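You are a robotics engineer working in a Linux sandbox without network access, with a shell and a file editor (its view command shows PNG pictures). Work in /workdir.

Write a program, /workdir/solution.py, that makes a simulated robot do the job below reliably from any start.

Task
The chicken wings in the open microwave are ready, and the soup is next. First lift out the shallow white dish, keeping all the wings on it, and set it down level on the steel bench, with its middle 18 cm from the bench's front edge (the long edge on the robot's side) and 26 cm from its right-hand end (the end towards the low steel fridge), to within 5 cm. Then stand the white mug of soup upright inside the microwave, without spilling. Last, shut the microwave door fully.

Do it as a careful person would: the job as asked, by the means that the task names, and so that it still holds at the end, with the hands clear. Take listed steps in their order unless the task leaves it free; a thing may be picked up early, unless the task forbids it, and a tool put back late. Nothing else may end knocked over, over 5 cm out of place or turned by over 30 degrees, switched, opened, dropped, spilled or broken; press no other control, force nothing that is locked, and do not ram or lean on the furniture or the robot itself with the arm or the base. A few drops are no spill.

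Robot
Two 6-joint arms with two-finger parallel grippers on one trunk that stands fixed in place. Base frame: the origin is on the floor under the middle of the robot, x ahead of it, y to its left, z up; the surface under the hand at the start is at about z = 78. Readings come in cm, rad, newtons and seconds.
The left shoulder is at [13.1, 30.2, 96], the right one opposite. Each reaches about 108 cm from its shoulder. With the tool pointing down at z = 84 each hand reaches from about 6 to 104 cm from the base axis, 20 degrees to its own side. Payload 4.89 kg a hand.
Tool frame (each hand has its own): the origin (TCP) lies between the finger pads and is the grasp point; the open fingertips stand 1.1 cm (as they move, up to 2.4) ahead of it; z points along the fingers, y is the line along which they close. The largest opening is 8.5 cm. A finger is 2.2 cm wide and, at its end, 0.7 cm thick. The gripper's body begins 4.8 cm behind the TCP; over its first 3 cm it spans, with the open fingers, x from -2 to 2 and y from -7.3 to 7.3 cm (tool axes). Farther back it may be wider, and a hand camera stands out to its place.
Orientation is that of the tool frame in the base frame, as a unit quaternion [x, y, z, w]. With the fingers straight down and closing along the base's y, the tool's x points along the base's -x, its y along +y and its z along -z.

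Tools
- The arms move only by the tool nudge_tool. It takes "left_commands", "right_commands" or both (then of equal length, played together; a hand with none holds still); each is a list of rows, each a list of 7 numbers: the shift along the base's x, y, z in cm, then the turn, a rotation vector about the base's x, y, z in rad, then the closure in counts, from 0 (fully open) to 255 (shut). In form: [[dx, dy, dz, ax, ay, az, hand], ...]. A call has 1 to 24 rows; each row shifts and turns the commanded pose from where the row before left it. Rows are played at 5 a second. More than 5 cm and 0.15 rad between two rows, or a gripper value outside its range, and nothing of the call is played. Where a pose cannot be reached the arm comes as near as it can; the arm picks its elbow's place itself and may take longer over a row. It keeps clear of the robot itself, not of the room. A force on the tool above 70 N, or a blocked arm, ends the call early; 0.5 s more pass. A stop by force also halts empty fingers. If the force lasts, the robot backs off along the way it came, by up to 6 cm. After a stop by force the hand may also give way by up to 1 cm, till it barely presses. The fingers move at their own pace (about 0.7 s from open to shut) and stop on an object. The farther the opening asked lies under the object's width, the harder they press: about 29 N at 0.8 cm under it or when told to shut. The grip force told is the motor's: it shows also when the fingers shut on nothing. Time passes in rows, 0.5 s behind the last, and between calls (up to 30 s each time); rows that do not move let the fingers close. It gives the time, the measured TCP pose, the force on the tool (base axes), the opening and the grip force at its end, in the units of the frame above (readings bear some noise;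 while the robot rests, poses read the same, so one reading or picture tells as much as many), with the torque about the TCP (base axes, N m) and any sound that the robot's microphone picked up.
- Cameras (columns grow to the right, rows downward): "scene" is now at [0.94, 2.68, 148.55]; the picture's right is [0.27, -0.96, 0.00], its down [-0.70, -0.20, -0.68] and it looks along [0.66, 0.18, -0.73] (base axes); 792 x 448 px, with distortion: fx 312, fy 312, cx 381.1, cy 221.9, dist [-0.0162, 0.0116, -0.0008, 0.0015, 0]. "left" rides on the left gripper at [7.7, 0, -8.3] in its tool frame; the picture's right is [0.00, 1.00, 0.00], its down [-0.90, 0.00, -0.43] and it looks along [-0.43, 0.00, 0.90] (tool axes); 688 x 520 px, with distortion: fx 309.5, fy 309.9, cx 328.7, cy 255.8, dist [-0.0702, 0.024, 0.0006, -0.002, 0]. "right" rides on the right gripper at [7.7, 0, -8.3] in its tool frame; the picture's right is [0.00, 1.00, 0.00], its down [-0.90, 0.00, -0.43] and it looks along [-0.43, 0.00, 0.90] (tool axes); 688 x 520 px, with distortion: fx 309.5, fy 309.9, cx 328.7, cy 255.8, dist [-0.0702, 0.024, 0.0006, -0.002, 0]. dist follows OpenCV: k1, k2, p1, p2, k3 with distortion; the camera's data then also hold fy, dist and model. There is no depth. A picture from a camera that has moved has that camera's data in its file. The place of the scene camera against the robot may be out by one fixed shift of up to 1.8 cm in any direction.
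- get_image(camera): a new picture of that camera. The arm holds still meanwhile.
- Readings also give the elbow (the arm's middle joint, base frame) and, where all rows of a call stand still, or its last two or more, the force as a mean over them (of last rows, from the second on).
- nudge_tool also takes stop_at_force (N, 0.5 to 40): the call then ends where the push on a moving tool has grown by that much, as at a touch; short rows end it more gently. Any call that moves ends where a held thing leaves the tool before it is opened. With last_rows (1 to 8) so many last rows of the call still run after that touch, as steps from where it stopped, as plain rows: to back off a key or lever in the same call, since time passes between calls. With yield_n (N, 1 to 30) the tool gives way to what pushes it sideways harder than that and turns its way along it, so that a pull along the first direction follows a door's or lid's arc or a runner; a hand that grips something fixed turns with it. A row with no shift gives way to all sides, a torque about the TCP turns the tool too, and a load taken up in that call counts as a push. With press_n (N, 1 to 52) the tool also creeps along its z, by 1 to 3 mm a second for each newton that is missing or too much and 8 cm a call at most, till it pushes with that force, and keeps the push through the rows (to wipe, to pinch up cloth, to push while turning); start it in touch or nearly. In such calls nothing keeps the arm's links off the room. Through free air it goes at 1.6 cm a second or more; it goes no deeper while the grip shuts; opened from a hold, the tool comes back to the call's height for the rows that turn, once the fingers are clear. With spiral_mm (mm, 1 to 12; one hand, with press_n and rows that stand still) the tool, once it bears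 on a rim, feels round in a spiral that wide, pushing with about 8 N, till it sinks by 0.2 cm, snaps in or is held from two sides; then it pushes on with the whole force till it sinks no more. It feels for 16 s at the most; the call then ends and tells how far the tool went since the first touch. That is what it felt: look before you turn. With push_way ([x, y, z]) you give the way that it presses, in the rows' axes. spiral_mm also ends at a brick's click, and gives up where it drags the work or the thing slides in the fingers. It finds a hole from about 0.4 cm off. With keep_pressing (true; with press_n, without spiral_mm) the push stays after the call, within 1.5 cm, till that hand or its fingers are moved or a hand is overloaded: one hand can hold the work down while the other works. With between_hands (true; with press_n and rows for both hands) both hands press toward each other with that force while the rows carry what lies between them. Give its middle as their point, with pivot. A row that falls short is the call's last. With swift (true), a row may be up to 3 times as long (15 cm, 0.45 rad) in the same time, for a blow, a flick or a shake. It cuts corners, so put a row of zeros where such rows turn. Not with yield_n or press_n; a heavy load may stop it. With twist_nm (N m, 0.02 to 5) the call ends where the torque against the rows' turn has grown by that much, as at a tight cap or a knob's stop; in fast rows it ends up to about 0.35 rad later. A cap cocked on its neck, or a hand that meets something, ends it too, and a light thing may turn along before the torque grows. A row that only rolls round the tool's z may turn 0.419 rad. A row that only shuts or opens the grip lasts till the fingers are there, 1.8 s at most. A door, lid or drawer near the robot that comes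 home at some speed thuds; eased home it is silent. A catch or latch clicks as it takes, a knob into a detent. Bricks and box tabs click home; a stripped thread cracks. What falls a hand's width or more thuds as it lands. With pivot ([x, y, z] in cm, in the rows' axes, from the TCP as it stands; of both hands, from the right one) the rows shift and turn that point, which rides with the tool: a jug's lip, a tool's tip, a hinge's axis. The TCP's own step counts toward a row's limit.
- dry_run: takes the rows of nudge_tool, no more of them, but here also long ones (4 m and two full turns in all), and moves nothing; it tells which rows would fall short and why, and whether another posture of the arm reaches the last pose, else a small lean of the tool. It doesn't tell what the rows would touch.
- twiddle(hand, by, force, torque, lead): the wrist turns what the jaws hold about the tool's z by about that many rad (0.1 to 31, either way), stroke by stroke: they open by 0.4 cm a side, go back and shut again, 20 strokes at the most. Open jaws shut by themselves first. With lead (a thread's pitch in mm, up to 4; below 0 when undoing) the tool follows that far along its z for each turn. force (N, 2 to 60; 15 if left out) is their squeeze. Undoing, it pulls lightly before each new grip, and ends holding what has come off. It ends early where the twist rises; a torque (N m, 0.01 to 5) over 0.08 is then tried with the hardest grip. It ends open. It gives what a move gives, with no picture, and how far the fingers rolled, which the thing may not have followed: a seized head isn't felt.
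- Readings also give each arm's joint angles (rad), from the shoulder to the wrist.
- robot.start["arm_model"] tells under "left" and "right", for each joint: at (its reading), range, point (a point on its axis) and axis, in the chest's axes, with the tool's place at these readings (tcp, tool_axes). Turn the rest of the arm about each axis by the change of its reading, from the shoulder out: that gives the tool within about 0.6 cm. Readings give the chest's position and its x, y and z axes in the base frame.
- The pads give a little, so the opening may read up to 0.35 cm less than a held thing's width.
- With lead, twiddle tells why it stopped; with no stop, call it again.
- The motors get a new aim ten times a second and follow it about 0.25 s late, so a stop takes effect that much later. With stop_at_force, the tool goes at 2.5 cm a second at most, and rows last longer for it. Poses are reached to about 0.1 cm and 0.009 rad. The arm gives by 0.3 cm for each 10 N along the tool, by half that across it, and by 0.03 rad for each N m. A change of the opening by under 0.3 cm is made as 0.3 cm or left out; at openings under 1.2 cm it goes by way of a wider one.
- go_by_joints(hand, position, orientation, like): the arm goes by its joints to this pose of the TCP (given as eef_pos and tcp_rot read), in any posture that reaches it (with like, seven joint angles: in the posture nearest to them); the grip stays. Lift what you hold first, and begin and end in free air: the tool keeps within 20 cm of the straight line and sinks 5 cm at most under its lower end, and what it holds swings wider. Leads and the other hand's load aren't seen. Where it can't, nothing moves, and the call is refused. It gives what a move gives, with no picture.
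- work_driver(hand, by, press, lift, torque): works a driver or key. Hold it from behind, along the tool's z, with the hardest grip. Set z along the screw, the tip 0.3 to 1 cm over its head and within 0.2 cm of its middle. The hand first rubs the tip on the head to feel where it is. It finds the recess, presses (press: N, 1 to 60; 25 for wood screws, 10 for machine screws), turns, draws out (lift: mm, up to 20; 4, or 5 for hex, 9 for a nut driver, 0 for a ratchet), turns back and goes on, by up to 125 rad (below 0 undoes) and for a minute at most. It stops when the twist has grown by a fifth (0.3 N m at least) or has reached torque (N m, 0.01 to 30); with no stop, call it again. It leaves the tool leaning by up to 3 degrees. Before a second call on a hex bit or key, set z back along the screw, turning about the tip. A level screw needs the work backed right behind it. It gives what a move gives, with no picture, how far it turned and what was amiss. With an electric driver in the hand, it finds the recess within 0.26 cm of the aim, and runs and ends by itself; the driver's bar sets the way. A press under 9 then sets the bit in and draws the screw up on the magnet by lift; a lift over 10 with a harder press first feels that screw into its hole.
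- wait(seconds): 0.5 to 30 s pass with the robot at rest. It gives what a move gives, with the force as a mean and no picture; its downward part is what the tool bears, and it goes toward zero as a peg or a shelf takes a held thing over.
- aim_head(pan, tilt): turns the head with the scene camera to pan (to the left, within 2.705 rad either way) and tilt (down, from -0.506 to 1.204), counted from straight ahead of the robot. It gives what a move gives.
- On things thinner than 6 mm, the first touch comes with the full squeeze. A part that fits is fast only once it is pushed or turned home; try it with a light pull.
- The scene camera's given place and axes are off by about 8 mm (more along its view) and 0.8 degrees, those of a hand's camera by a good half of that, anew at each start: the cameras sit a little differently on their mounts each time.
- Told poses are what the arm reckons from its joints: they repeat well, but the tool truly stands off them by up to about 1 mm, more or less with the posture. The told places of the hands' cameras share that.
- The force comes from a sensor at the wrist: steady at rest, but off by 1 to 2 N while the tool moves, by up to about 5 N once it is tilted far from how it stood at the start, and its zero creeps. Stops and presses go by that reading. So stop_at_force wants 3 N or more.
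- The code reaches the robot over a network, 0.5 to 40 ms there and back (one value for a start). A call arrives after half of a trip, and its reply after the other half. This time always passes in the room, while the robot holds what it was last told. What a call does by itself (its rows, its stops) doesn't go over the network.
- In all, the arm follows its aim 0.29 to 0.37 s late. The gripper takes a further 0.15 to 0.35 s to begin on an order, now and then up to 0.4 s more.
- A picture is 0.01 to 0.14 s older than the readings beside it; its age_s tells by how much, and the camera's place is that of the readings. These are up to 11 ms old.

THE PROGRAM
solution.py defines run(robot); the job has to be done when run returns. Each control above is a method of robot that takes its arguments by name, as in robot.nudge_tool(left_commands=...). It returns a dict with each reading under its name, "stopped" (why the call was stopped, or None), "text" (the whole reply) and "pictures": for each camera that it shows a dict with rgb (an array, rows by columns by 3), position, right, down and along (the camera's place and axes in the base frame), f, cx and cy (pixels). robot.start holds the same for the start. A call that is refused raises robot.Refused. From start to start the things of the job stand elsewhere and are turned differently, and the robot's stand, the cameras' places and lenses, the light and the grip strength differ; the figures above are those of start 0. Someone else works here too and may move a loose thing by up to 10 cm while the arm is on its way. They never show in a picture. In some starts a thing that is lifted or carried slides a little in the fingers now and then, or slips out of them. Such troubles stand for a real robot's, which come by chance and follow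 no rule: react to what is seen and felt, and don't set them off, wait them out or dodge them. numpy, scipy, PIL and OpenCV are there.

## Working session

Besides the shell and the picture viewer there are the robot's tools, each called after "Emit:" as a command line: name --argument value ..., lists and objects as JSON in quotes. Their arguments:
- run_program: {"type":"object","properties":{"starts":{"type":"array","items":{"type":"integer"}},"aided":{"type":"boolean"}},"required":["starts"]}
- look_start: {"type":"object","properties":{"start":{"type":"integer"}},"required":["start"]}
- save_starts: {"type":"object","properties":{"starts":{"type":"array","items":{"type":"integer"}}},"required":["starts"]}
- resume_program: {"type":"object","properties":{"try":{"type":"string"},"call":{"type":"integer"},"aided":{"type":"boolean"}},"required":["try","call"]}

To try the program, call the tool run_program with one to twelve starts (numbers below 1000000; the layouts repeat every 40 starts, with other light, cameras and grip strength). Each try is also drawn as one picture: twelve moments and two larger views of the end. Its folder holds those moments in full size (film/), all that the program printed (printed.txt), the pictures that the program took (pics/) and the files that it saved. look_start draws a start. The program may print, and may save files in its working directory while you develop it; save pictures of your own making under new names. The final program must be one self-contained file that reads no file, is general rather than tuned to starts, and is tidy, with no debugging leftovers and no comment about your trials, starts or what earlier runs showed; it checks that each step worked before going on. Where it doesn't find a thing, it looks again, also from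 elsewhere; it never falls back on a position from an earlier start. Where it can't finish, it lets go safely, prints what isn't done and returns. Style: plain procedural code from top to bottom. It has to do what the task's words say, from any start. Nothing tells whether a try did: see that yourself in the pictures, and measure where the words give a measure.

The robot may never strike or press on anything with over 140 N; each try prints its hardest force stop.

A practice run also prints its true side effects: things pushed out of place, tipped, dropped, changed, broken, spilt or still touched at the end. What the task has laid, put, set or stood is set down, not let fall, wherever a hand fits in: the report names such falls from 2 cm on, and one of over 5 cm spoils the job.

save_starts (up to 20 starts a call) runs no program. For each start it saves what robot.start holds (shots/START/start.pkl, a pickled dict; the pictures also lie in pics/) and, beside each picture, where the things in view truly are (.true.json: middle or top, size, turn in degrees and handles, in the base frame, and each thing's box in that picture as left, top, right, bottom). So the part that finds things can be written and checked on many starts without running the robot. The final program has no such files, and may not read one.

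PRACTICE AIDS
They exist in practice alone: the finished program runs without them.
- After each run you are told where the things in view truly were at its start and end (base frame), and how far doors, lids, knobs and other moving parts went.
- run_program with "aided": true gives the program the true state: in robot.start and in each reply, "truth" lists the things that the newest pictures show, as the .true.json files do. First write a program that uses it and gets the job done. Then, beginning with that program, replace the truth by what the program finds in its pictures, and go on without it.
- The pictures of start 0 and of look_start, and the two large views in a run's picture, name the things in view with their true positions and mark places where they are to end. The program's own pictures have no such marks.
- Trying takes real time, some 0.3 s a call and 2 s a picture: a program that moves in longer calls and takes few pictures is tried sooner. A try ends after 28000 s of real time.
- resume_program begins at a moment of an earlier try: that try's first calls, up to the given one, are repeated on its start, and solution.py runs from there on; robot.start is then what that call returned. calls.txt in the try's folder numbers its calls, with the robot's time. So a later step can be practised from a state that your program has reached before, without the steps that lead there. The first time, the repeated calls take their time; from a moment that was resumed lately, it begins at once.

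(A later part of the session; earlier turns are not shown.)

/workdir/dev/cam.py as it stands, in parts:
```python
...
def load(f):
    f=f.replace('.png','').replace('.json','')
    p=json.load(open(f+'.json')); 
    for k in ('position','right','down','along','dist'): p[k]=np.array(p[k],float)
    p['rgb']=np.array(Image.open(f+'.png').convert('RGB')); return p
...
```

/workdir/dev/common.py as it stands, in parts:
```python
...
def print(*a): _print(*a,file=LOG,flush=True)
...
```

View /tmp/m.png

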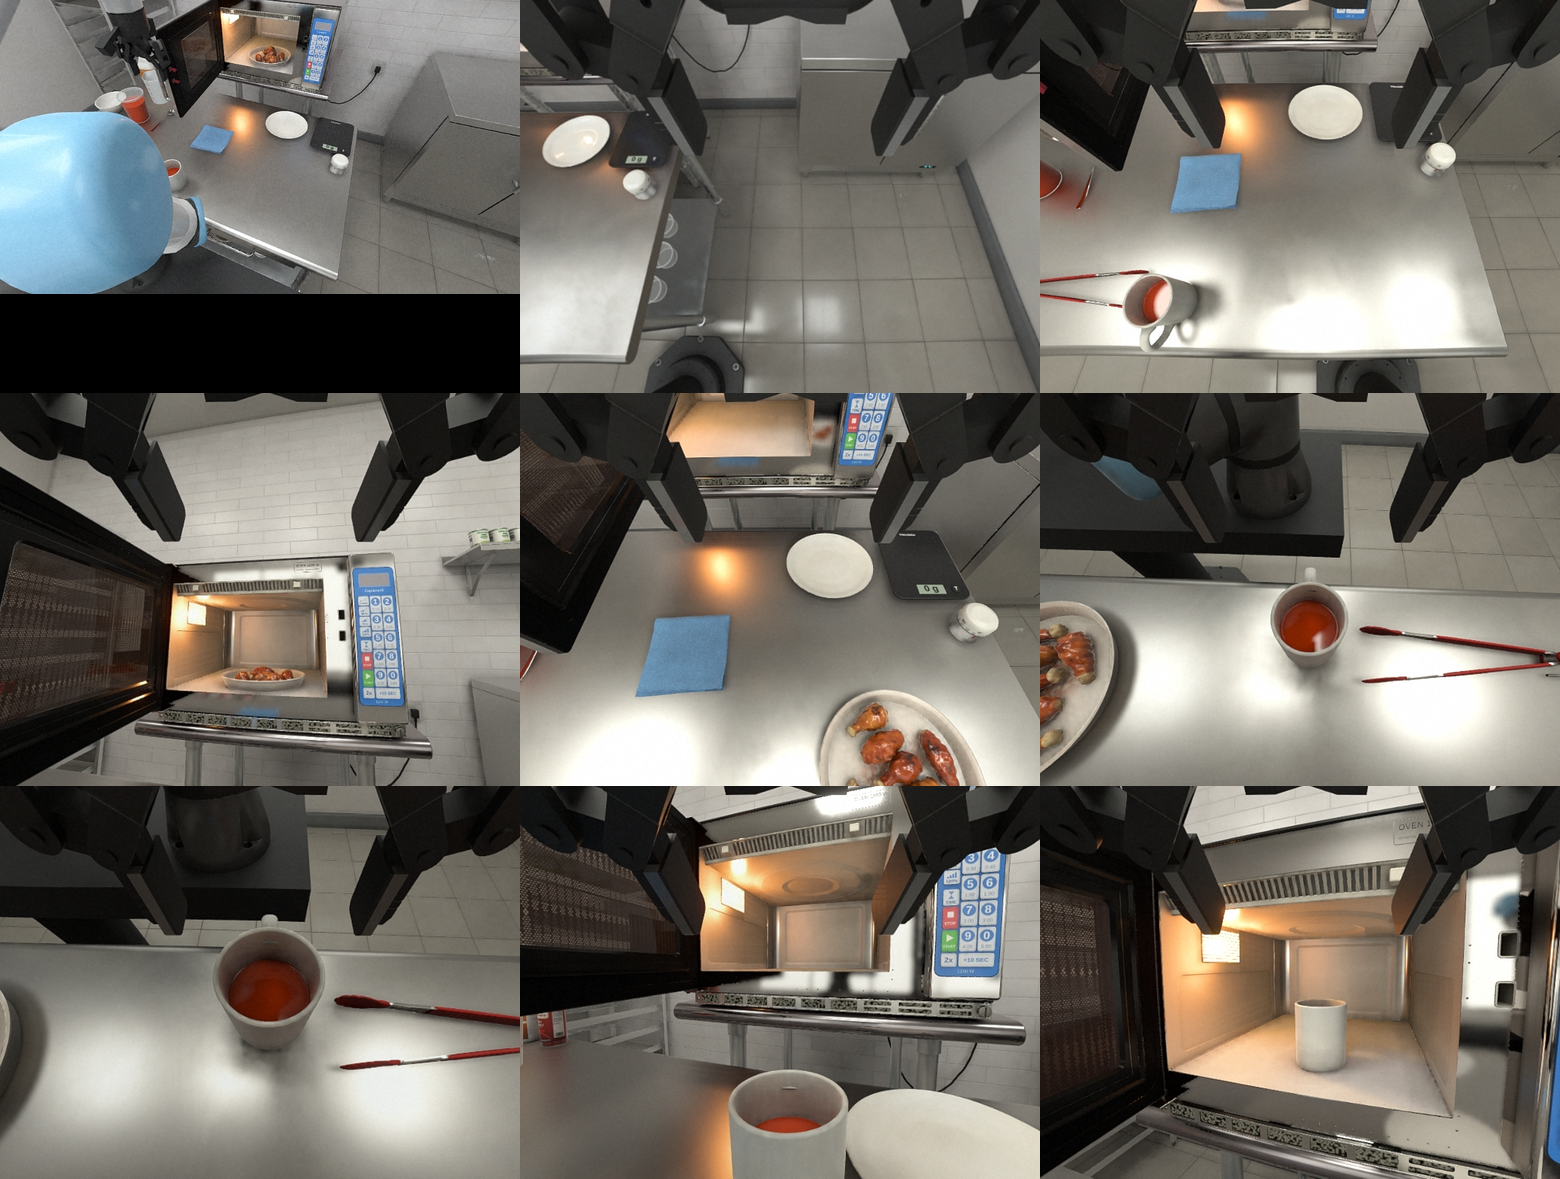

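```bash
cd /workdir; ls; ls dev runs; cat dev/p1_head.py
```

```text
dev
dump.py
pics
runs
shots
solution.py
start0
dev:
base.py
cam.py
common.py
e1.py
e2.py
e3.py
e4.py
e5.py
e6.py
full_aided.py
kin.py
lg.sh
logger.py
mont.py
p1_head.py
p3_steps.py
pp.py
shim.py
slides.py
views.py
wings.py
x1.py

runs:
003_start0
004_start0
005_start1
006_start2
006_start3
006_start4
006_start5
006_start6
006_start7
007_start7
008_start1
008_start10
008_start11
008_start7
008_start8
008_start9
009_start7
010_start7
011_start1
011_start3
011_start8
012_start1
013_start12
013_start13
013_start14
013_start18
013_start19
013_start21
013_start31
013_start32
013_start6
013_start9
014_start32
015_start14
016_start32
017_start12
017_start18
017_start31
017_start32
017_start7
017_start9
"""Wings out of the microwave and onto the bench, soup in, door shut.

Lengths are in cm, angles in degrees. The left arm does the work. Its tool is aimed by
(azimuth, pitch, roll): pitch 0 is level and 90 straight down; at roll 0 the hand camera is
under the fingers, at 90 on their left and at -90 on their right.
"""
from types import SimpleNamespace

import cv2
import numpy as np
from scipy.optimize import least_squares
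from scipy.spatial.transform import Rotation

UP = np.array([0.0, 0.0, 1.0])
BENCH_Z = 78.0
GOAL_FROM_FRONT, GOAL_FROM_END = 18.0, 26.0
OPEN = 8.5

# Sizes of the things. The microwave's frame stands at the middle of the front edge of its
# floor, with x into the cavity, y to the left and z up.
DISH_RADIUS, DISH_HEIGHT, DISH_WALL_SLOPE = 11.2, 2.7, 62.0
MUG_RADIUS, MUG_HEIGHT = 3.9, 9.5
CAVITY_WIDTH, CAVITY_HEIGHT = 38.5, 21.7
HINGE = (-1.6, 20.05)


class Unfinished(Exception):
    """A step failed for good."""


# ------------------------------------------------------------------ geometry

def heading(azimuth):
    return np.array([np.cos(np.radians(azimuth)), np.sin(np.radians(azimuth)), 0.0])


def bearing(vector):
    return np.degrees(np.arctan2(vector[1], vector[0]))


def wrap(angle):
    return (angle + 180) % 360 - 180


def at_height(point, z):
    return np.array([point[0], point[1], z])


def apart(a, b):
    return np.hypot(a[0] - b[0], a[1] - b[1])


def from_frame(frame, points):
    """Base coordinates of points given in a frame (x, y, z, yaw)."""
    return Rotation.from_euler("z", frame[3], degrees=True).apply(points) + frame[:3]


def into_frame(frame, points):
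    return Rotation.from_euler("z", -frame[3], degrees=True).apply(points - frame[:3])


def tool_turn(aim):
    return Rotation.from_euler("ZYZ", [aim[0], 90 + aim[1], aim[2]], degrees=True)


def pointing(aim):
    return tool_turn(aim).apply(UP)


def finger_reach(opening):
    """How far the fingertips stand ahead of the TCP: they swing on links 5.7 cm long."""
    return np.sqrt(5.7 ** 2 - (opening / 2 - 0.55) ** 2) - 3.27


# ------------------------------------------------------------------ moving

def tcp(rig):
    return np.array(rig.now["left_eef_pos"])


def attitude(rig):
    return Rotation.from_quat(rig.now["left_tcp_rot"])


def lift_force(rig):
    return -rig.now["left_ft_force"][2]


def play(rig, path, **guard):
    """Run through (place, aim, opening) poses, one a row. Returns why it stopped, or None."""
    place, turn, rows = tcp(rig), attitude(rig), []
    for next_place, aim, opening in path:
        next_turn = tool_turn(aim)
        change = [*(next_place - place), *(next_turn * turn.inv()).as_rotvec()]
        rows.append([*map(float, change), round(255 * (1 - opening / OPEN))])
        place, turn = next_place, next_turn
    rig.now = rig.robot.nudge_tool(left_commands=rows, **guard)
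    _, rig.aim, rig.opening = path[-1]
    if rig.now["stopped"]:
        rig.aim = min((aim for _, aim, _ in path),
                      key=lambda aim: (tool_turn(aim) * attitude(rig).inv()).magnitude())
    return rig.now["stopped"]


def glide(rig, place, aim=None, opening=None, step=4.0, bend=0.0):
    """Go to a pose with a soft start and stop, by about step cm a row at most, on a line whose
    middle is shifted by bend. True if it got there."""
    start, start_aim = tcp(rig), np.array(rig.aim, float)
    swing = np.zeros(3) if aim is None else np.array(aim) - start_aim
    opening = rig.opening if opening is None else opening
    rows = 1.5 * max(np.linalg.norm(place - start) / step,
                     (np.linalg.norm(swing[:2]) + abs(swing[2])) / min(8.0, 4 * step), 1.0)
    legs = int(np.ceil(rows / 24))
    share = np.linspace(0, 1, int(np.ceil(rows / legs)) + 1)[1:]
    for leg in range(legs):
        path = [(start + s * (place - start + 4 * (1 - s) * bend), start_aim + s * swing, opening)
                for s in (leg + share ** 2 * (3 - 2 * share)) / legs]
        if play(rig, path):
            return False
    return np.linalg.norm(tcp(rig) - place) < 1.0


def move(rig, *pose, **manner):
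    if not glide(rig, *pose, **manner):
        raise Unfinished(rig.now["stopped"] or "a pose is out of the arm's reach")


def feel(rig, place, force, step=0.3):
    """Creep along a line to a place. True if something was touched on the way."""
    start = tcp(rig)
    count = max(1, int(np.ceil(np.linalg.norm(place - start) / step)))
    path = [(start + (place - start) * (k + 1) / count, rig.aim, rig.opening)
            for k in range(count)]
    return any(play(rig, path[k:k + 24], stop_at_force=force) for k in range(0, count, 24))


def set_fingers(rig, opening):
    """Open or shut the fingers where they are, and return the width they come to."""
    rig.opening = opening
    row = [0, 0, 0, 0, 0, 0, round(255 * (1 - opening / OPEN))]
    rig.now = rig.robot.nudge_tool(left_commands=[row] * 4)
    return rig.now["left_gripper_width"]


def arm_plane(rig, wrist):
    """Azimuth of the upright plane in which the arm folds, 13.4 cm to the left of its wrist."""
    return bearing(wrist - rig.shoulder) + np.degrees(np.arcsin(13.4 / apart(wrist, rig.shoulder)))


def flip_wrist(rig, oven):
    """Change between the two postures of the wrist, in the free air to the right of the door.
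    In the flipped one its joints lie above a level tool instead of hanging under it."""
    wrist = from_frame(oven, [-50, -22, 22])
    side = np.sign(rig.now["left_joint angles"][5])
    before, after = [(arm_plane(rig, wrist) - 90, 25 * s, 0) for s in (side, -side)]
    move(rig, wrist + 24.2 * pointing(before), before)
    joints = list(rig.now["left_joint angles"])
    joints[5] *= -1
    rig.now = rig.robot.go_by_joints(hand="left", like=joints,
                                     position=(wrist + 24.2 * pointing(after)).tolist(),
                                     orientation=tool_turn(after).as_quat().tolist())
    if rig.now["stopped"] or rig.now["left_joint angles"][5] * side > 0:
        raise Unfinished("the wrist did not flip")
    rig.aim = after


def park_right_arm(rig):
    shift = np.array([42.0, -45.0, 125.0]) - rig.now["right_eef_pos"]
    count = int(np.linalg.norm(shift) / 4) + 1
    rig.now = rig.robot.nudge_tool(right_commands=[[*(shift / count).tolist(), 0, 0, 0, 0]] * count)
    if rig.now["stopped"]:
        raise Unfinished("the right arm could not get out of the way")
```

```bash
cd /workdir; cat dev/p3_steps.py
```

```text
# ------------------------------------------------------------------ the dish

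def drag_dish_out(rig, oven, dish, gap):
    """Pinch the dish's wall and slide it till it overhangs the microwave's floor, with the gap
    between the wings towards the hand. Returns its place, with the floor's height as felt."""
    aim = (oven[3] + 12, DISH_WALL_SLOPE, 90)
    pinch = dish + 0.9 * UP - 10.05 * heading(aim[0]) - 2.4 * pointing(aim)
    move(rig, pinch - 4 * pointing(aim), aim, 1.7)
    touched = feel(rig, pinch + 1.5 * pointing(aim), 7)
    floor = tcp(rig)[2] - 2.85
    result = None
    if touched and abs(floor - dish[2]) < 0.9 and 0.15 < set_fingers(rig, 0) < 0.9:
        aim = (aim[0] + np.clip(oven[3] + 15 - gap, -5, 25), *aim[1:])
        result = at_height(from_frame(oven, [5.2, -2.5, 0]), floor)
        move(rig, result - 10.9 * heading(aim[0]) + 3.05 * UP, aim, step=0.8)
    set_fingers(rig, 1.7)
    move(rig, tcp(rig) - 5 * pointing(aim))
    return result


def clamp_dish(rig, dish, azimuth):
    """With the hand level, put one finger under the dish and one on its rim, and lift it."""
    grasp = dish + DISH_HEIGHT / 2 * UP - 9.5 * heading(azimuth)
    outside = grasp + 0.2 * UP - 6 * heading(azimuth)
    move(rig, outside, (azimuth, 0, -90), 4.4)
    if not feel(rig, grasp + 0.2 * UP, 7, 0.4):
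        move(rig, grasp)
        empty = lift_force(rig)
        if abs(set_fingers(rig, DISH_HEIGHT - 0.45) - DISH_HEIGHT) < 0.25:
            lifted = glide(rig, grasp + 3 * UP, step=0.6)
            level = abs(rig.now["left_gripper_width"] - DISH_HEIGHT) < 0.2
            if lifted and level and lift_force(rig) - empty > 4.5:
                rig.held = "dish"
                return True
            move(rig, grasp, step=0.6)
        set_fingers(rig, 4.4)
    move(rig, outside, step=1.0)
    return False


def lay_dish_down(rig):
    """The gripper is too deep to reach the bench level, so the dish's far edge lands first.
    Then the lower finger lets the near edge down and is drawn out from under it."""
    azimuth = rig.aim[0]

    def by_fingertip(tip, pitch, opening):
        aim = (azimuth, pitch, -90)
        return tip - tool_turn(aim).apply([0, opening / 2, finger_reach(opening)]), aim, opening

    move(rig, at_height(tcp(rig), BENCH_Z + 7), (azimuth, 13, -90), step=1.5)
    feel(rig, at_height(tcp(rig), BENCH_Z + 5.3), 5, 0.25)
    high = tcp(rig) + tool_turn(rig.aim).apply([0, 1.35, finger_reach(2.7)])
    low = at_height(high, BENCH_Z + 1.6)
    out = at_height(high, BENCH_Z + 0.8) - 1.2 * heading(azimuth)
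    rig.held = None
    lower = [by_fingertip(high + s * (low - high), 13 + 5 * s, 2.7 + 4.3 * s)
             for s in np.linspace(0, 1, 13)]
    steepen = [by_fingertip(low + s * (out - low), 18 + 24 * s, min(OPEN, 7 + 4 * s))
               for s in np.linspace(0, 1, 13)[1:]]
    if play(rig, lower) or play(rig, steepen):
        raise Unfinished("the hand was stopped while it let the dish down")
    move(rig, tcp(rig) - 4.5 * heading(azimuth), step=0.6)
    move(rig, tcp(rig) - heading(azimuth) + 18 * UP)


def take_dish_out(rig, oven, goal):
    for _ in range(4):
        dish, gap = look_at_dish_in_oven(rig, oven)
        dish = drag_dish_out(rig, oven, dish, gap)
        if dish is None:
            continue
        floor = dish[2]
        dish, gap = look_at_dish_in_oven(rig, oven)
        azimuth = np.clip(gap, oven[3] + 12, oven[3] + 22)
        flip_wrist(rig, oven)
        move(rig, from_frame(oven, [-30, -14, 15]), (oven[3] + 10, 0, -90))
        for _ in range(2):
            move(rig, at_height(dish, floor + 9) - 22 * heading(azimuth), (azimuth, 0, -90), OPEN)
            dish = find_dish(rig, at_height(dish, floor))
            if dish is None or not 3 < into_frame(oven, dish)[0] < 6.2:
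                break
            if clamp_dish(rig, at_height(dish, floor), azimuth):
                carry_dish(rig, oven, goal)
                return
        flip_wrist(rig, oven)
    raise Unfinished("found no firm hold on the dish")


def carry_dish(rig, oven, goal):
    azimuth = bearing(goal - rig.shoulder) + 35.5
    over_goal = at_height(goal, tcp(rig)[2]) - 8.2 * heading(azimuth)
    move(rig, over_goal, (azimuth, 4, -90), step=4.3, bend=3.5 * heading(oven[3] + 110))
    lay_dish_down(rig)
    flip_wrist(rig, oven)


def settle_dish(rig, goal):
    """Look at the dish on the bench, and push it to its place if it stands off."""
    for _ in range(3):
        dish = look_at_dish_on_bench(rig, goal)
        if apart(dish, goal) < 2.5:
            return
        way = bearing(goal - dish)
        start = dish - (DISH_RADIUS + 3) * heading(way) + 3.4 * UP
        move(rig, start + 12 * UP, (wrap(2 * way + 180) / 2, 90, 0), 0)
        if not feel(rig, start, 7, 0.5):
            feel(rig, goal - (DISH_RADIUS + 0.7) * heading(way) + 3.4 * UP, 12)
        move(rig, tcp(rig) - heading(way) + 12 * UP)
    raise Unfinished("the dish is not at its place")


# ------------------------------------------------------------------ the mug

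def mug_hangs(rig):
    """The fingers are on the mug and bear its weight."""
    return (abs(rig.now["left_gripper_width"] - 2 * MUG_RADIUS) < 0.5
            and lift_force(rig) - rig.empty > 2.5)


def grasp_mug(rig, grasp, aim):
    """Lower the open fingers round the mug, shut them and lift. True if the mug came along."""
    move(rig, grasp + 6.5 * UP, aim, OPEN)
    if not feel(rig, grasp, 7, 0.5):
        rig.empty = lift_force(rig)
        if abs(set_fingers(rig, 0) - 2 * MUG_RADIUS) < 0.5:
            rig.held = "mug"
            return carry_mug(rig, grasp + 2.2 * UP, step=0.8)
        set_fingers(rig, OPEN)
    move(rig, at_height(tcp(rig), BENCH_Z + 20), step=2)
    return False


def carry_mug(rig, place, aim=None, step=2.2):
    """Carry the mug low over the bench. If it has slipped down, leave it there: False."""
    if glide(rig, place, aim, step=step) and mug_hangs(rig):
        return True
    stand_mug(rig, BENCH_Z + 5)
    move(rig, at_height(tcp(rig), BENCH_Z + 20), step=2)
    return False


def stand_mug(rig, lowest):
    """Lower the mug till it stands, with the TCP no lower than given, and let go."""
    if rig.now["left_gripper_width"] > MUG_RADIUS:
        if not feel(rig, at_height(tcp(rig), lowest), 7):
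            raise Unfinished("felt nothing under the mug")
    set_fingers(rig, OPEN)
    rig.held = None


def stage_mug(rig, oven):
    """Take the mug from above and stand it before the microwave, its handle pointing in."""
    spot = find_free_spot(rig, oven)
    for _ in range(6):
        mug, handle, aim = look_at_mug_from_above(rig, oven)
        if not grasp_mug(rig, mug + 6.5 * UP, aim):
            continue
        turned = (oven[3] + 17 - wrap(handle - aim[0]), 90, 0)
        start, end = into_frame(oven, tcp(rig)), into_frame(oven, at_height(spot, tcp(rig)[2]))
        corner = np.array([max(start[0], -58), end[1], end[2]])
        legs = np.linspace(corner, end, 2 + int(abs(end[0] - corner[0]) / 12))
        if all(carry_mug(rig, from_frame(oven, leg), turned) for leg in legs):
            stand_mug(rig, BENCH_Z + 5)
            move(rig, at_height(tcp(rig), BENCH_Z + 20), step=2)
            return spot
    raise Unfinished("found no firm hold on the mug")


def put_mug_in(rig, oven, spot):
    aim = (oven[3] + 17, 30, 0)
    inside = from_frame(oven, [9.5, -2.5, 0])
    for _ in range(4):
        spot = stage_mug(rig, oven) if spot is None else spot
        mug = look_at_mug_from_the_side(rig, spot, aim)
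        spot = None
        if mug is None or not grasp_mug(rig, mug + 6.8 * UP - 0.3 * heading(aim[0]), aim):
            continue
        for back in (28, 0):
            move(rig, inside + 9.3 * UP - back * heading(oven[3] + 12), step=2.6)
            if rig.now["left_gripper_width"] < MUG_RADIUS:
                raise Unfinished("the mug slipped out of the fingers")
        stand_mug(rig, inside[2] + 5.8)
        move(rig, tcp(rig) - 9 * heading(aim[0]), step=1.2)
        move(rig, from_frame(oven, [-14, -8, 18]))
        check_mug_in_oven(rig, oven, inside)
        return
    raise Unfinished("found no firm hold on the mug")


# ------------------------------------------------------------------ the door

def door_pose(oven, angle, clearance):
    """The pose with the shut fingertips just off the door's outer face, above its handle."""
    aim = (oven[3] - 0.55 * angle, 45, 0)
    door = [*from_frame(oven, [*HINGE, 0]), oven[3] - angle]
    return from_frame(door, [-1.5 - clearance, -35, 25.7]) - 2.4 * pointing(aim), aim, 0


def shut_door(rig, oven):
    angle = measure_door(rig, oven)
    place, aim, _ = door_pose(oven, angle, 6)
    move(rig, from_frame(oven, [-48, -8, 40]), (oven[3], 60, 0), 0)
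    move(rig, place + 14 * UP, aim)
    move(rig, place)
    move(rig, *door_pose(oven, angle, 0.3), step=1.0)
    arc = [door_pose(oven, a, 0.3) for a in np.append(np.arange(angle, 6, -2.0), 6)]
    for k in range(0, len(arc), 24):
        if play(rig, arc[k:k + 24]):
            raise Unfinished("the door is blocked")
    shut = door_pose(oven, 0, 0)[0]
    touched = feel(rig, shut + 2 * heading(oven[3]), 20, 0.2)
    short = (shut - tcp(rig)) @ heading(oven[3])
    move(rig, tcp(rig) - 15 * heading(oven[3]))
    if not touched or short > 1.2:
        raise Unfinished("the door did not come home")


# ------------------------------------------------------------------ the job

def let_go(rig):
    """Set down whatever is held, and take the hand a little away."""
    if rig.held == "dish":
        lay_dish_down(rig)
    elif rig.held == "mug":
        stand_mug(rig, BENCH_Z + 5)
        glide(rig, tcp(rig) - 8 * pointing(rig.aim), step=1.0)


def run(robot):
    shoulder = np.add(robot.start["chest position"], robot.start["arm_model"]["left"]["point"][0])
    rig = SimpleNamespace(robot=robot, now=robot.start, aim=(0, 90, 0), opening=OPEN, held=None,
                          shoulder=shoulder, mount=np.zeros(3))
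    to_do = ["set the dish on the bench", "stand the mug in the microwave", "shut the door"]
    try:
        park_right_arm(rig)
        oven, goal, mug = survey(rig)
        spot = stage_mug(rig, oven) if apart(mug, goal) < 22 else None
        take_dish_out(rig, oven, goal)
        settle_dish(rig, goal)
        to_do.pop(0)
        put_mug_in(rig, oven, spot)
        to_do.pop(0)
        shut_door(rig, oven)
        print("Done: the dish is on the bench, the mug is in the microwave, the door is shut.")
    except (Unfinished, robot.Refused) as trouble:
        print(f"Stopped: {trouble}. Not done: {', '.join(to_do)}.")
        try:
            let_go(rig)
        except (Unfinished, robot.Refused) as trouble:
            print(f"Could not let go properly: {trouble}.")
```

```bash
cd /workdir; cat dev/shim.py dev/logger.py dev/cam.py dev/views.py dev/lg.sh; ls runs/013_start19
```

```text
T={}
def look(rig,cam='left',name=''):
    r=rig.robot.get_image(camera=cam); p=r['pictures'][cam]; upd(r)
    import pickle; rig.n=getattr(rig,'n',0)+1
    pickle.dump(dict(p,truth=dict(T),tcp=tcp(rig),quat=rig.now['left_tcp_rot'],width=rig.now['left_gripper_width']),open(f'{rig.n:02d}_{name}.pkl','wb'))
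def upd(r):
    for t in r.get('truth') or []: T[t['name']]=t
def tmug():
    m=T['mug']; return at_height(np.array(m['centre'])-1.9*heading(m['yaw']),m['centre'][2]-4.7),m['yaw']
def tdish(): return np.array(T['wing dish']['centre'])-1.4*UP
def survey(rig):
    upd(rig.robot.start); by=T['prep bench']['top'][1]; oven=np.array([98.7,by-8.95,95.3,0])
    look(rig,'scene','scene'); look(rig,'right','right')
    move(rig,np.array([40,by-28,118.])); look(rig,'left','hover')
    move(rig,from_frame(oven,[-42,-14,18]),(10,15,0)); look(rig,'left','oven')
    return oven,np.array([42.5,by-38,78]),tmug()[0]
def look_at_dish_in_oven(rig,oven):
    move(rig,from_frame(oven,[-11,-10,14]),(12,62,90),OPEN); look(rig,'left','dish')
    return tdish(),-5+T['wing dish']['yaw']+90
def find_dish(rig,guess):
    look(rig,'left','level'); return tdish()
def look_at_dish_on_bench(rig,goal):
    move(rig,at_height(goal,108)+[2,0,0],(0,90,0),OPEN); look(rig,'left','bench'); return tdish()
def find_free_spot(rig,oven):
    move(rig,from_frame(oven,[-46,-14,18]),(0,80,0),OPEN); look(rig,'left','spot')
    return at_height(from_frame(oven,[-26.7,-10,0]),78)
def look_at_mug_from_above(rig,oven):
    for z in (24,16):
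        m,h=tmug(); d=m-rig.shoulder; psi=arm_plane(rig,m); aim=(psi+np.clip(wrap(h-psi),-160,160),90,0)
        move(rig,m+z*UP,aim); look(rig,'left','mug%d'%z)
    return *tmug(),aim
def look_at_mug_from_the_side(rig,spot,aim):
    move(rig,spot+21*UP-4*heading(aim[0]),aim,OPEN); look(rig,'left','side'); return tmug()[0]
def check_mug_in_oven(rig,oven,inside): look(rig,'left','inside')
def measure_door(rig,oven):
    move(rig,from_frame(oven,[-42,-14,18]),(30,15,0)); look(rig,'left','door'); look(rig,'scene','doorscene'); return T['microwave door']['now']

_LOG=open('log.txt','w')
def log(*a): print(*a,file=_LOG,flush=True)
_run=run
class _Spy:
    def __init__(s,r): s.r=r; s.start=r.start; s.Refused=r.Refused; s.n=0
    def __getattr__(s,k):
        def f(**kw):
            import inspect
            l=getattr(s.r,k)(**kw); s.n+=1
            if k=='get_image': return l
            who=[x.function for x in inspect.stack(0)[1:5] if x.function not in('play','<genexpr>','glide')][:2]
            tr={t['name']:t for t in l.get('truth') or []}
            log(s.n,'/'.join(who),l['time'],'p',l['left_eef_pos'],'F',l['left_ft_force'],'w',l['left_gripper_width'],'gf',l['left_finger_force'],('STOP '+l['stopped'][:90]) if l['stopped'] else '',l.get('heard') or '',
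                *[f"{n[-4:]}{tr[n]['centre']}{tr[n]['yaw']:.0f}/{tr[n]['tilt']}" for n in('wing dish','mug') if n in tr],'wt',[t['tilt'] for t in l.get('truth') or [] if 'chick' in t['name']])
            return l
        return f
def run(robot): _run(_Spy(robot))
import numpy as np, cv2, pickle, json
from PIL import Image
def K(p): return np.array([[p['f'],0,p['cx']],[0,p['fy'],p['cy']],[0,0,1.]])
def axes(p): return np.array([p['right'],p['down'],p['along']],float)
def proj(p,X):
    X=np.atleast_2d(np.array(X,float)); c=(X-np.array(p['position']))@axes(p).T
    return cv2.projectPoints(c.reshape(-1,1,3),np.zeros(3),np.zeros(3),K(p),np.array(p['dist'],float))[0].reshape(-1,2)
def rays(p,uv):
    uv=np.atleast_2d(np.array(uv,float))
    n=cv2.undistortPointsIter(uv.reshape(-1,1,2),K(p),np.array(p['dist'],float),None,None,(3,30,1e-9)).reshape(-1,2)
    d=np.c_[n,np.ones(len(n))]@axes(p); return d/np.linalg.norm(d,axis=1)[:,None]
def onplane(p,uv,ax,val):
    d=rays(p,uv); o=np.array(p['position']); return o+d*((val-o[ax])/d[:,ax])[:,None]
def tri(obs):
    A=np.zeros((3,3));b=np.zeros(3)
    for p,uv in obs:
        d=rays(p,uv)[0]; M=np.eye(3)-np.outer(d,d); A+=M; b+=M@np.array(p['position'])
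    return np.linalg.solve(A,b)
def load(f):
    f=f.replace('.png','').replace('.json','')
    p=json.load(open(f+'.json')); 
    for k in ('position','right','down','along','dist'): p[k]=np.array(p[k],float)
    p['rgb']=np.array(Image.open(f+'.png').convert('RGB')); return p
def circle(c,r,n=120):
    t=np.linspace(0,2*np.pi,n); return np.c_[c[0]+r*np.cos(t),c[1]+r*np.sin(t),np.full(n,c[2])]
def draw(p,curves,box=None,sc=2,rot=False):
    im=cv2.resize(p['rgb'],None,fx=sc,fy=sc,interpolation=cv2.INTER_CUBIC)
    for X,col in curves:
        uv=(proj(p,X)+.5)*sc-.5
        for u in uv:
            if np.abs(u).max()<1e4: cv2.circle(im,(int(round(u[0])),int(round(u[1]))),1,col,-1)
    if box: im=im[box[1]*sc:box[3]*sc,box[0]*sc:box[2]*sc]
    return im[::-1,::-1] if rot else im
import sys,glob,pickle,numpy as np
from PIL import Image
nc=int(sys.argv[1]); w=int(sys.argv[2]); fs=sys.argv[3:]; h=int(w*520/688)
W=Image.new('RGB',(w*nc,h*((len(fs)+nc-1)//nc)))
for k,f in enumerate(fs):
    a=pickle.load(open(f,'rb'))['rgb']; a=a[::-1,::-1] if a.shape[1]==688 else a
    W.paste(Image.fromarray(a).resize((w,int(w*a.shape[0]/a.shape[1])),Image.LANCZOS),(w*(k%nc),h*(k//nc)))
W.save('/tmp/m.png')
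#!/bin/bash
# lg.sh RUN [grep pattern]
sed -E 's/, /,/g; s/stopped in row [0-9]+( \(left hand\))?: //; s/the force on the tool changed by as much as was asked[^ ]*.{0,40} (dish|mug)/force \1/; s/the force on the tool changed.*/force/; s/  +/ /g; s/^([0-9]+) (move|feel|set_fingers)\/([a-z_]+)/\1 \2:\3/; s/move://' runs/$1/log.txt | grep -E "${2:-.}"
01_scene.pkl
02_right.pkl
03_hover.pkl
04_oven.pkl
05_dish.pkl
06_dish.pkl
07_level.pkl
08_bench.pkl
09_spot.pkl
10_mug24.pkl
11_mug16.pkl
12_side.pkl
13_inside.pkl
14_door.pkl
15_doorscene.pkl
calls.txt
film
film.png
log.txt
pics
printed.txt
solution.py
```

```bash
cd /workdir; python3 dev/views.py 2 792 runs/013_start19/01_scene.pkl runs/013_start6/01_scene.pkl runs/013_start19/04_oven.pkl runs/013_start6/04_oven.pkl; python3 - <<E
import pickle
d=pickle.load(open('runs/013_start19/04_oven.pkl','rb'))
for k,v in d['truth'].items(): print(k,v)
print({k:v for k,v in d.items() if k not in('truth','rgb')})
E
```

```text
wing dish {'name': 'wing dish', 'centre': [111.3, 41.4, 96.7], 'size': [22.4, 22.4, 2.7], 'yaw': -90.0, 'tilt': 0, 'foot_top_z': [95.3, 98.0]}
prep bench {'name': 'prep bench', 'top': [59.5, 53.0, 78.0], 'size': [126.0, 68.0], 'yaw': -90.0}
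mug {'name': 'mug', 'centre': [31.2, 50.3, 82.7], 'size': [11.6, 7.8, 9.5], 'yaw': -178.0, 'tilt': 0, 'foot_top_z': [78.0, 87.5], 'handles': [[25.9, 50.2, 83.5]]}
microwave door {'name': 'microwave door', 'centre': [75.4, 62.3, 108.2], 'handles': [[56.5, 66.4, 106.5]], 'moves': 'turns', 'axis': [0.0, 0.0, -1.0], 'pivot': [97.1, 64.1, 88.0], 'now': 85.0, 'shut_open': [0.0, 105.0]}
microfibre cloth {'name': 'microfibre cloth', 'centre': [59.5, 49.5, 78.3], 'corners': [[67.6, 42.4, 78.1], [66.4, 57.3, 78.1], [51.4, 56.6, 78.1], [52.7, 41.6, 78.1]], 'top_z': 79.5, 'own_corners': [[51.4, 56.6, 78.1], [51.4, 56.0, 78.3], [51.8, 56.1, 78.4], [52.1, 56.4, 78.6]], 'lies_open': 0.27}
half power key {'name': 'half power key', 'centre': [96.0, 17.8, 112.8], 'handles': [[95.7, 17.8, 112.8]], 'moves': 'slides', 'axis': [1.0, 0.0, 0.0], 'now': -0.0, 'shut_open': [0.0, 0.2]}
defrost key {'name': 'defrost key', 'centre': [96.0, 17.8, 114.8], 'handles': [[95.7, 17.8, 114.8]], 'moves': 'slides', 'axis': [1.0, 0.0, 0.0], 'now': -0.0, 'shut_open': [0.0, 0.2]}
medium power key {'name': 'medium power key', 'centre': [96.0, 17.8, 110.7], 'handles': [[95.7, 17.8, 110.7]], 'moves': 'slides', 'axis': [1.0, 0.0, 0.0], 'now': -0.0, 'shut_open': [0.0, 0.2]}
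full power key {'name': 'full power key', 'centre': [96.0, 17.8, 108.7], 'handles': [[95.7, 17.8, 108.7]], 'moves': 'slides', 'axis': [1.0, 0.0, 0.0], 'now': -0.0, 'shut_open': [0.0, 0.2]}
time key {'name': 'time key', 'centre': [96.0, 17.8, 105.9], 'handles': [[95.7, 17.8, 105.9]], 'moves': 'slides', 'axis': [1.0, 0.0, 0.0], 'now': -0.0, 'shut_open': [0.0, 0.2]}
number one key {'name': 'number one key', 'centre': [96.0, 15.5, 114.1], 'handles': [[95.7, 15.5, 114.1]], 'moves': 'slides', 'axis': [1.0, 0.0, 0.0], 'now': -0.0, 'shut_open': [0.0, 0.2]}
number three key {'name': 'number three key', 'centre': [96.0, 15.5, 110.6], 'handles': [[95.7, 15.5, 110.6]], 'moves': 'slides', 'axis': [1.0, 0.0, 0.0], 'now': -0.0, 'shut_open': [0.0, 0.2]}
number five key {'name': 'number five key', 'centre': [96.0, 15.5, 107.1], 'handles': [[95.7, 15.5, 107.1]], 'moves': 'slides', 'axis': [1.0, 0.0, 0.0], 'now': -0.0, 'shut_open': [0.0, 0.2]}
stop key {'name': 'stop key', 'centre': [96.0, 17.8, 103.1], 'handles': [[95.7, 17.8, 103.1]], 'moves': 'slides', 'axis': [1.0, 0.0, 0.0], 'now': -0.0, 'shut_open': [0.0, 0.2]}
number two key {'name': 'number two key', 'centre': [96.0, 13.3, 114.1], 'handles': [[95.7, 13.3, 114.1]], 'moves': 'slides', 'axis': [1.0, 0.0, 0.0], 'now': -0.0, 'shut_open': [0.0, 0.2]}
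number four key {'name': 'number four key', 'centre': [96.0, 13.3, 110.6], 'handles': [[95.7, 13.3, 110.6]], 'moves': 'slides', 'axis': [1.0, 0.0, 0.0], 'now': -0.0, 'shut_open': [0.0, 0.2]}
{'position': array([ 46.83,  28.39, 107.94]), 'right': array([-1.719e-01,  9.851e-01, -3.000e-04]), 'down': array([-0.1837, -0.0318,  0.9825]), 'along': array([0.9678, 0.1691, 0.1864]), 'f': 309.5, 'cx': 328.7, 'cy': 255.8, 'fy': 309.9, 'dist': array([-0.0702,  0.024 ,  0.0006, -0.002 ,  0.    ]), 'model': 'radial', 'age_s': 0.042, 'tcp': array([ 56.69,  30.08, 113.32]), 'quat': [-0.069, 0.789, 0.052, 0.608], 'width': 8.52}
```

View /tmp/m.png

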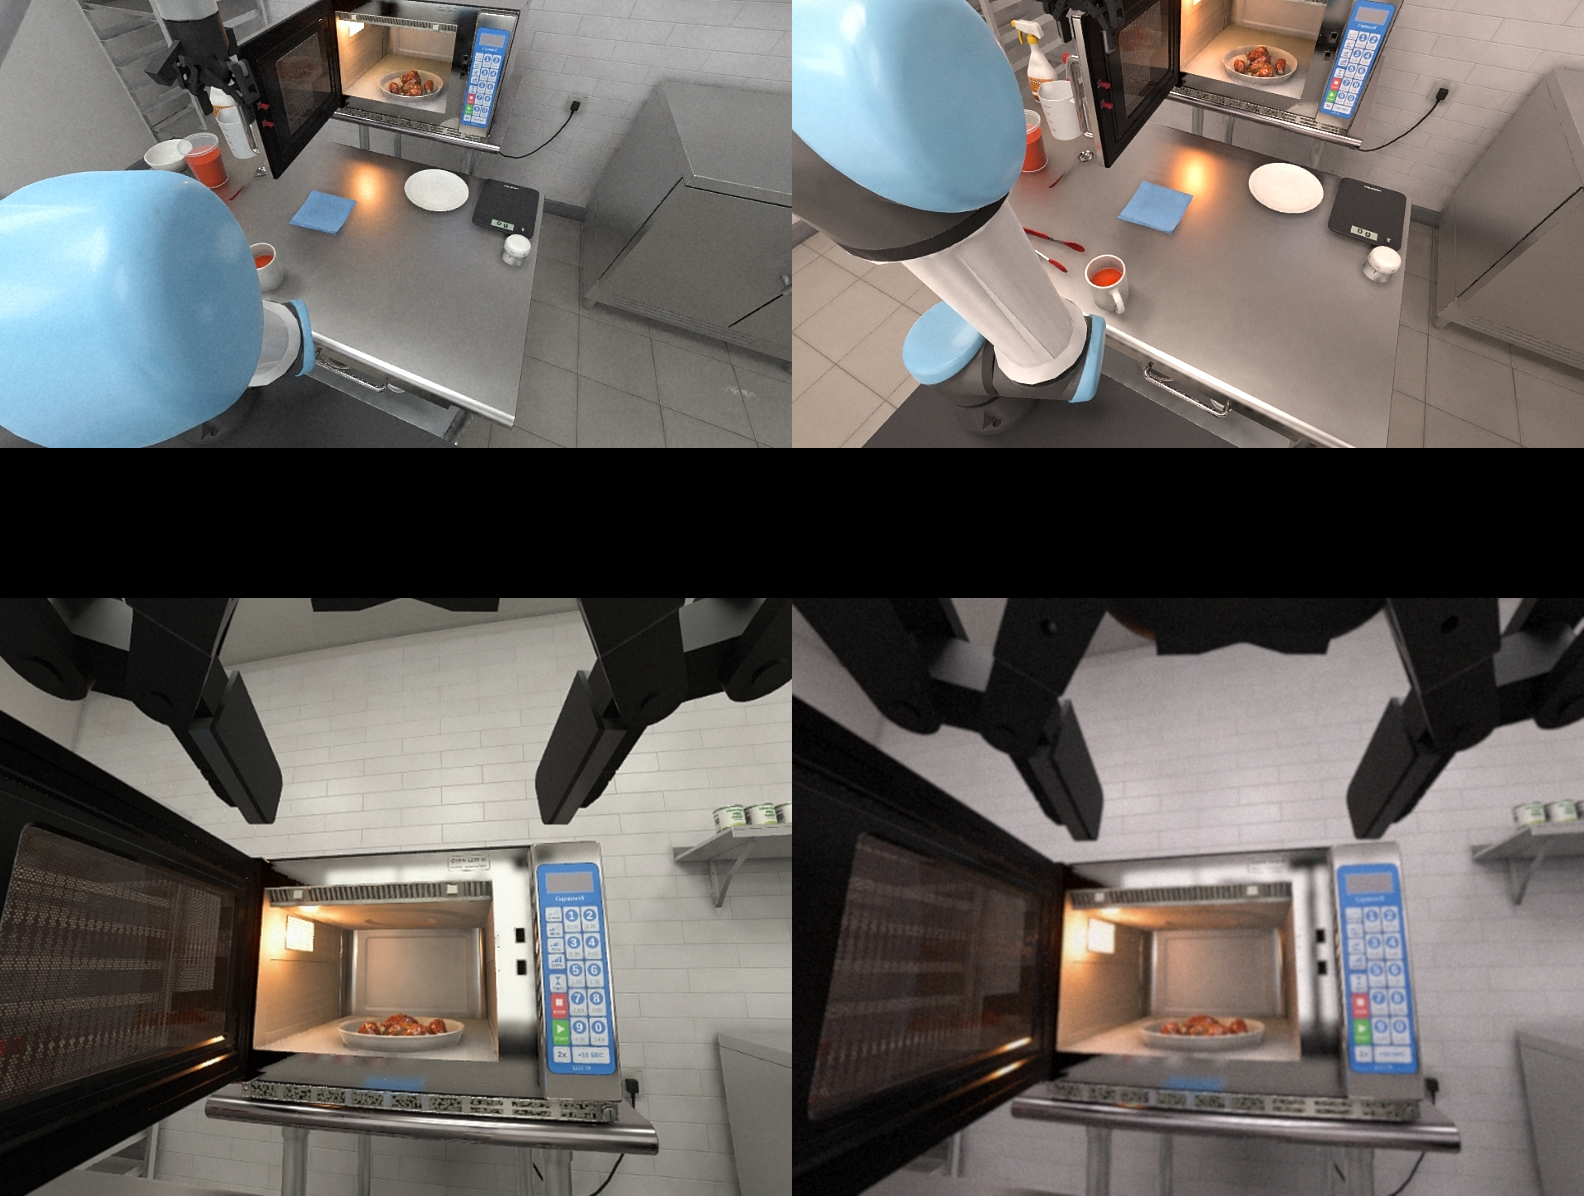

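```bash
cd /workdir; python3 dev/views.py 4 480 runs/013_start{6,9,12,13,14,18,21,31}/03_hover.pkl runs/013_start{6,9,12,13}/02_right.pkl
```

```text
(no output)
```

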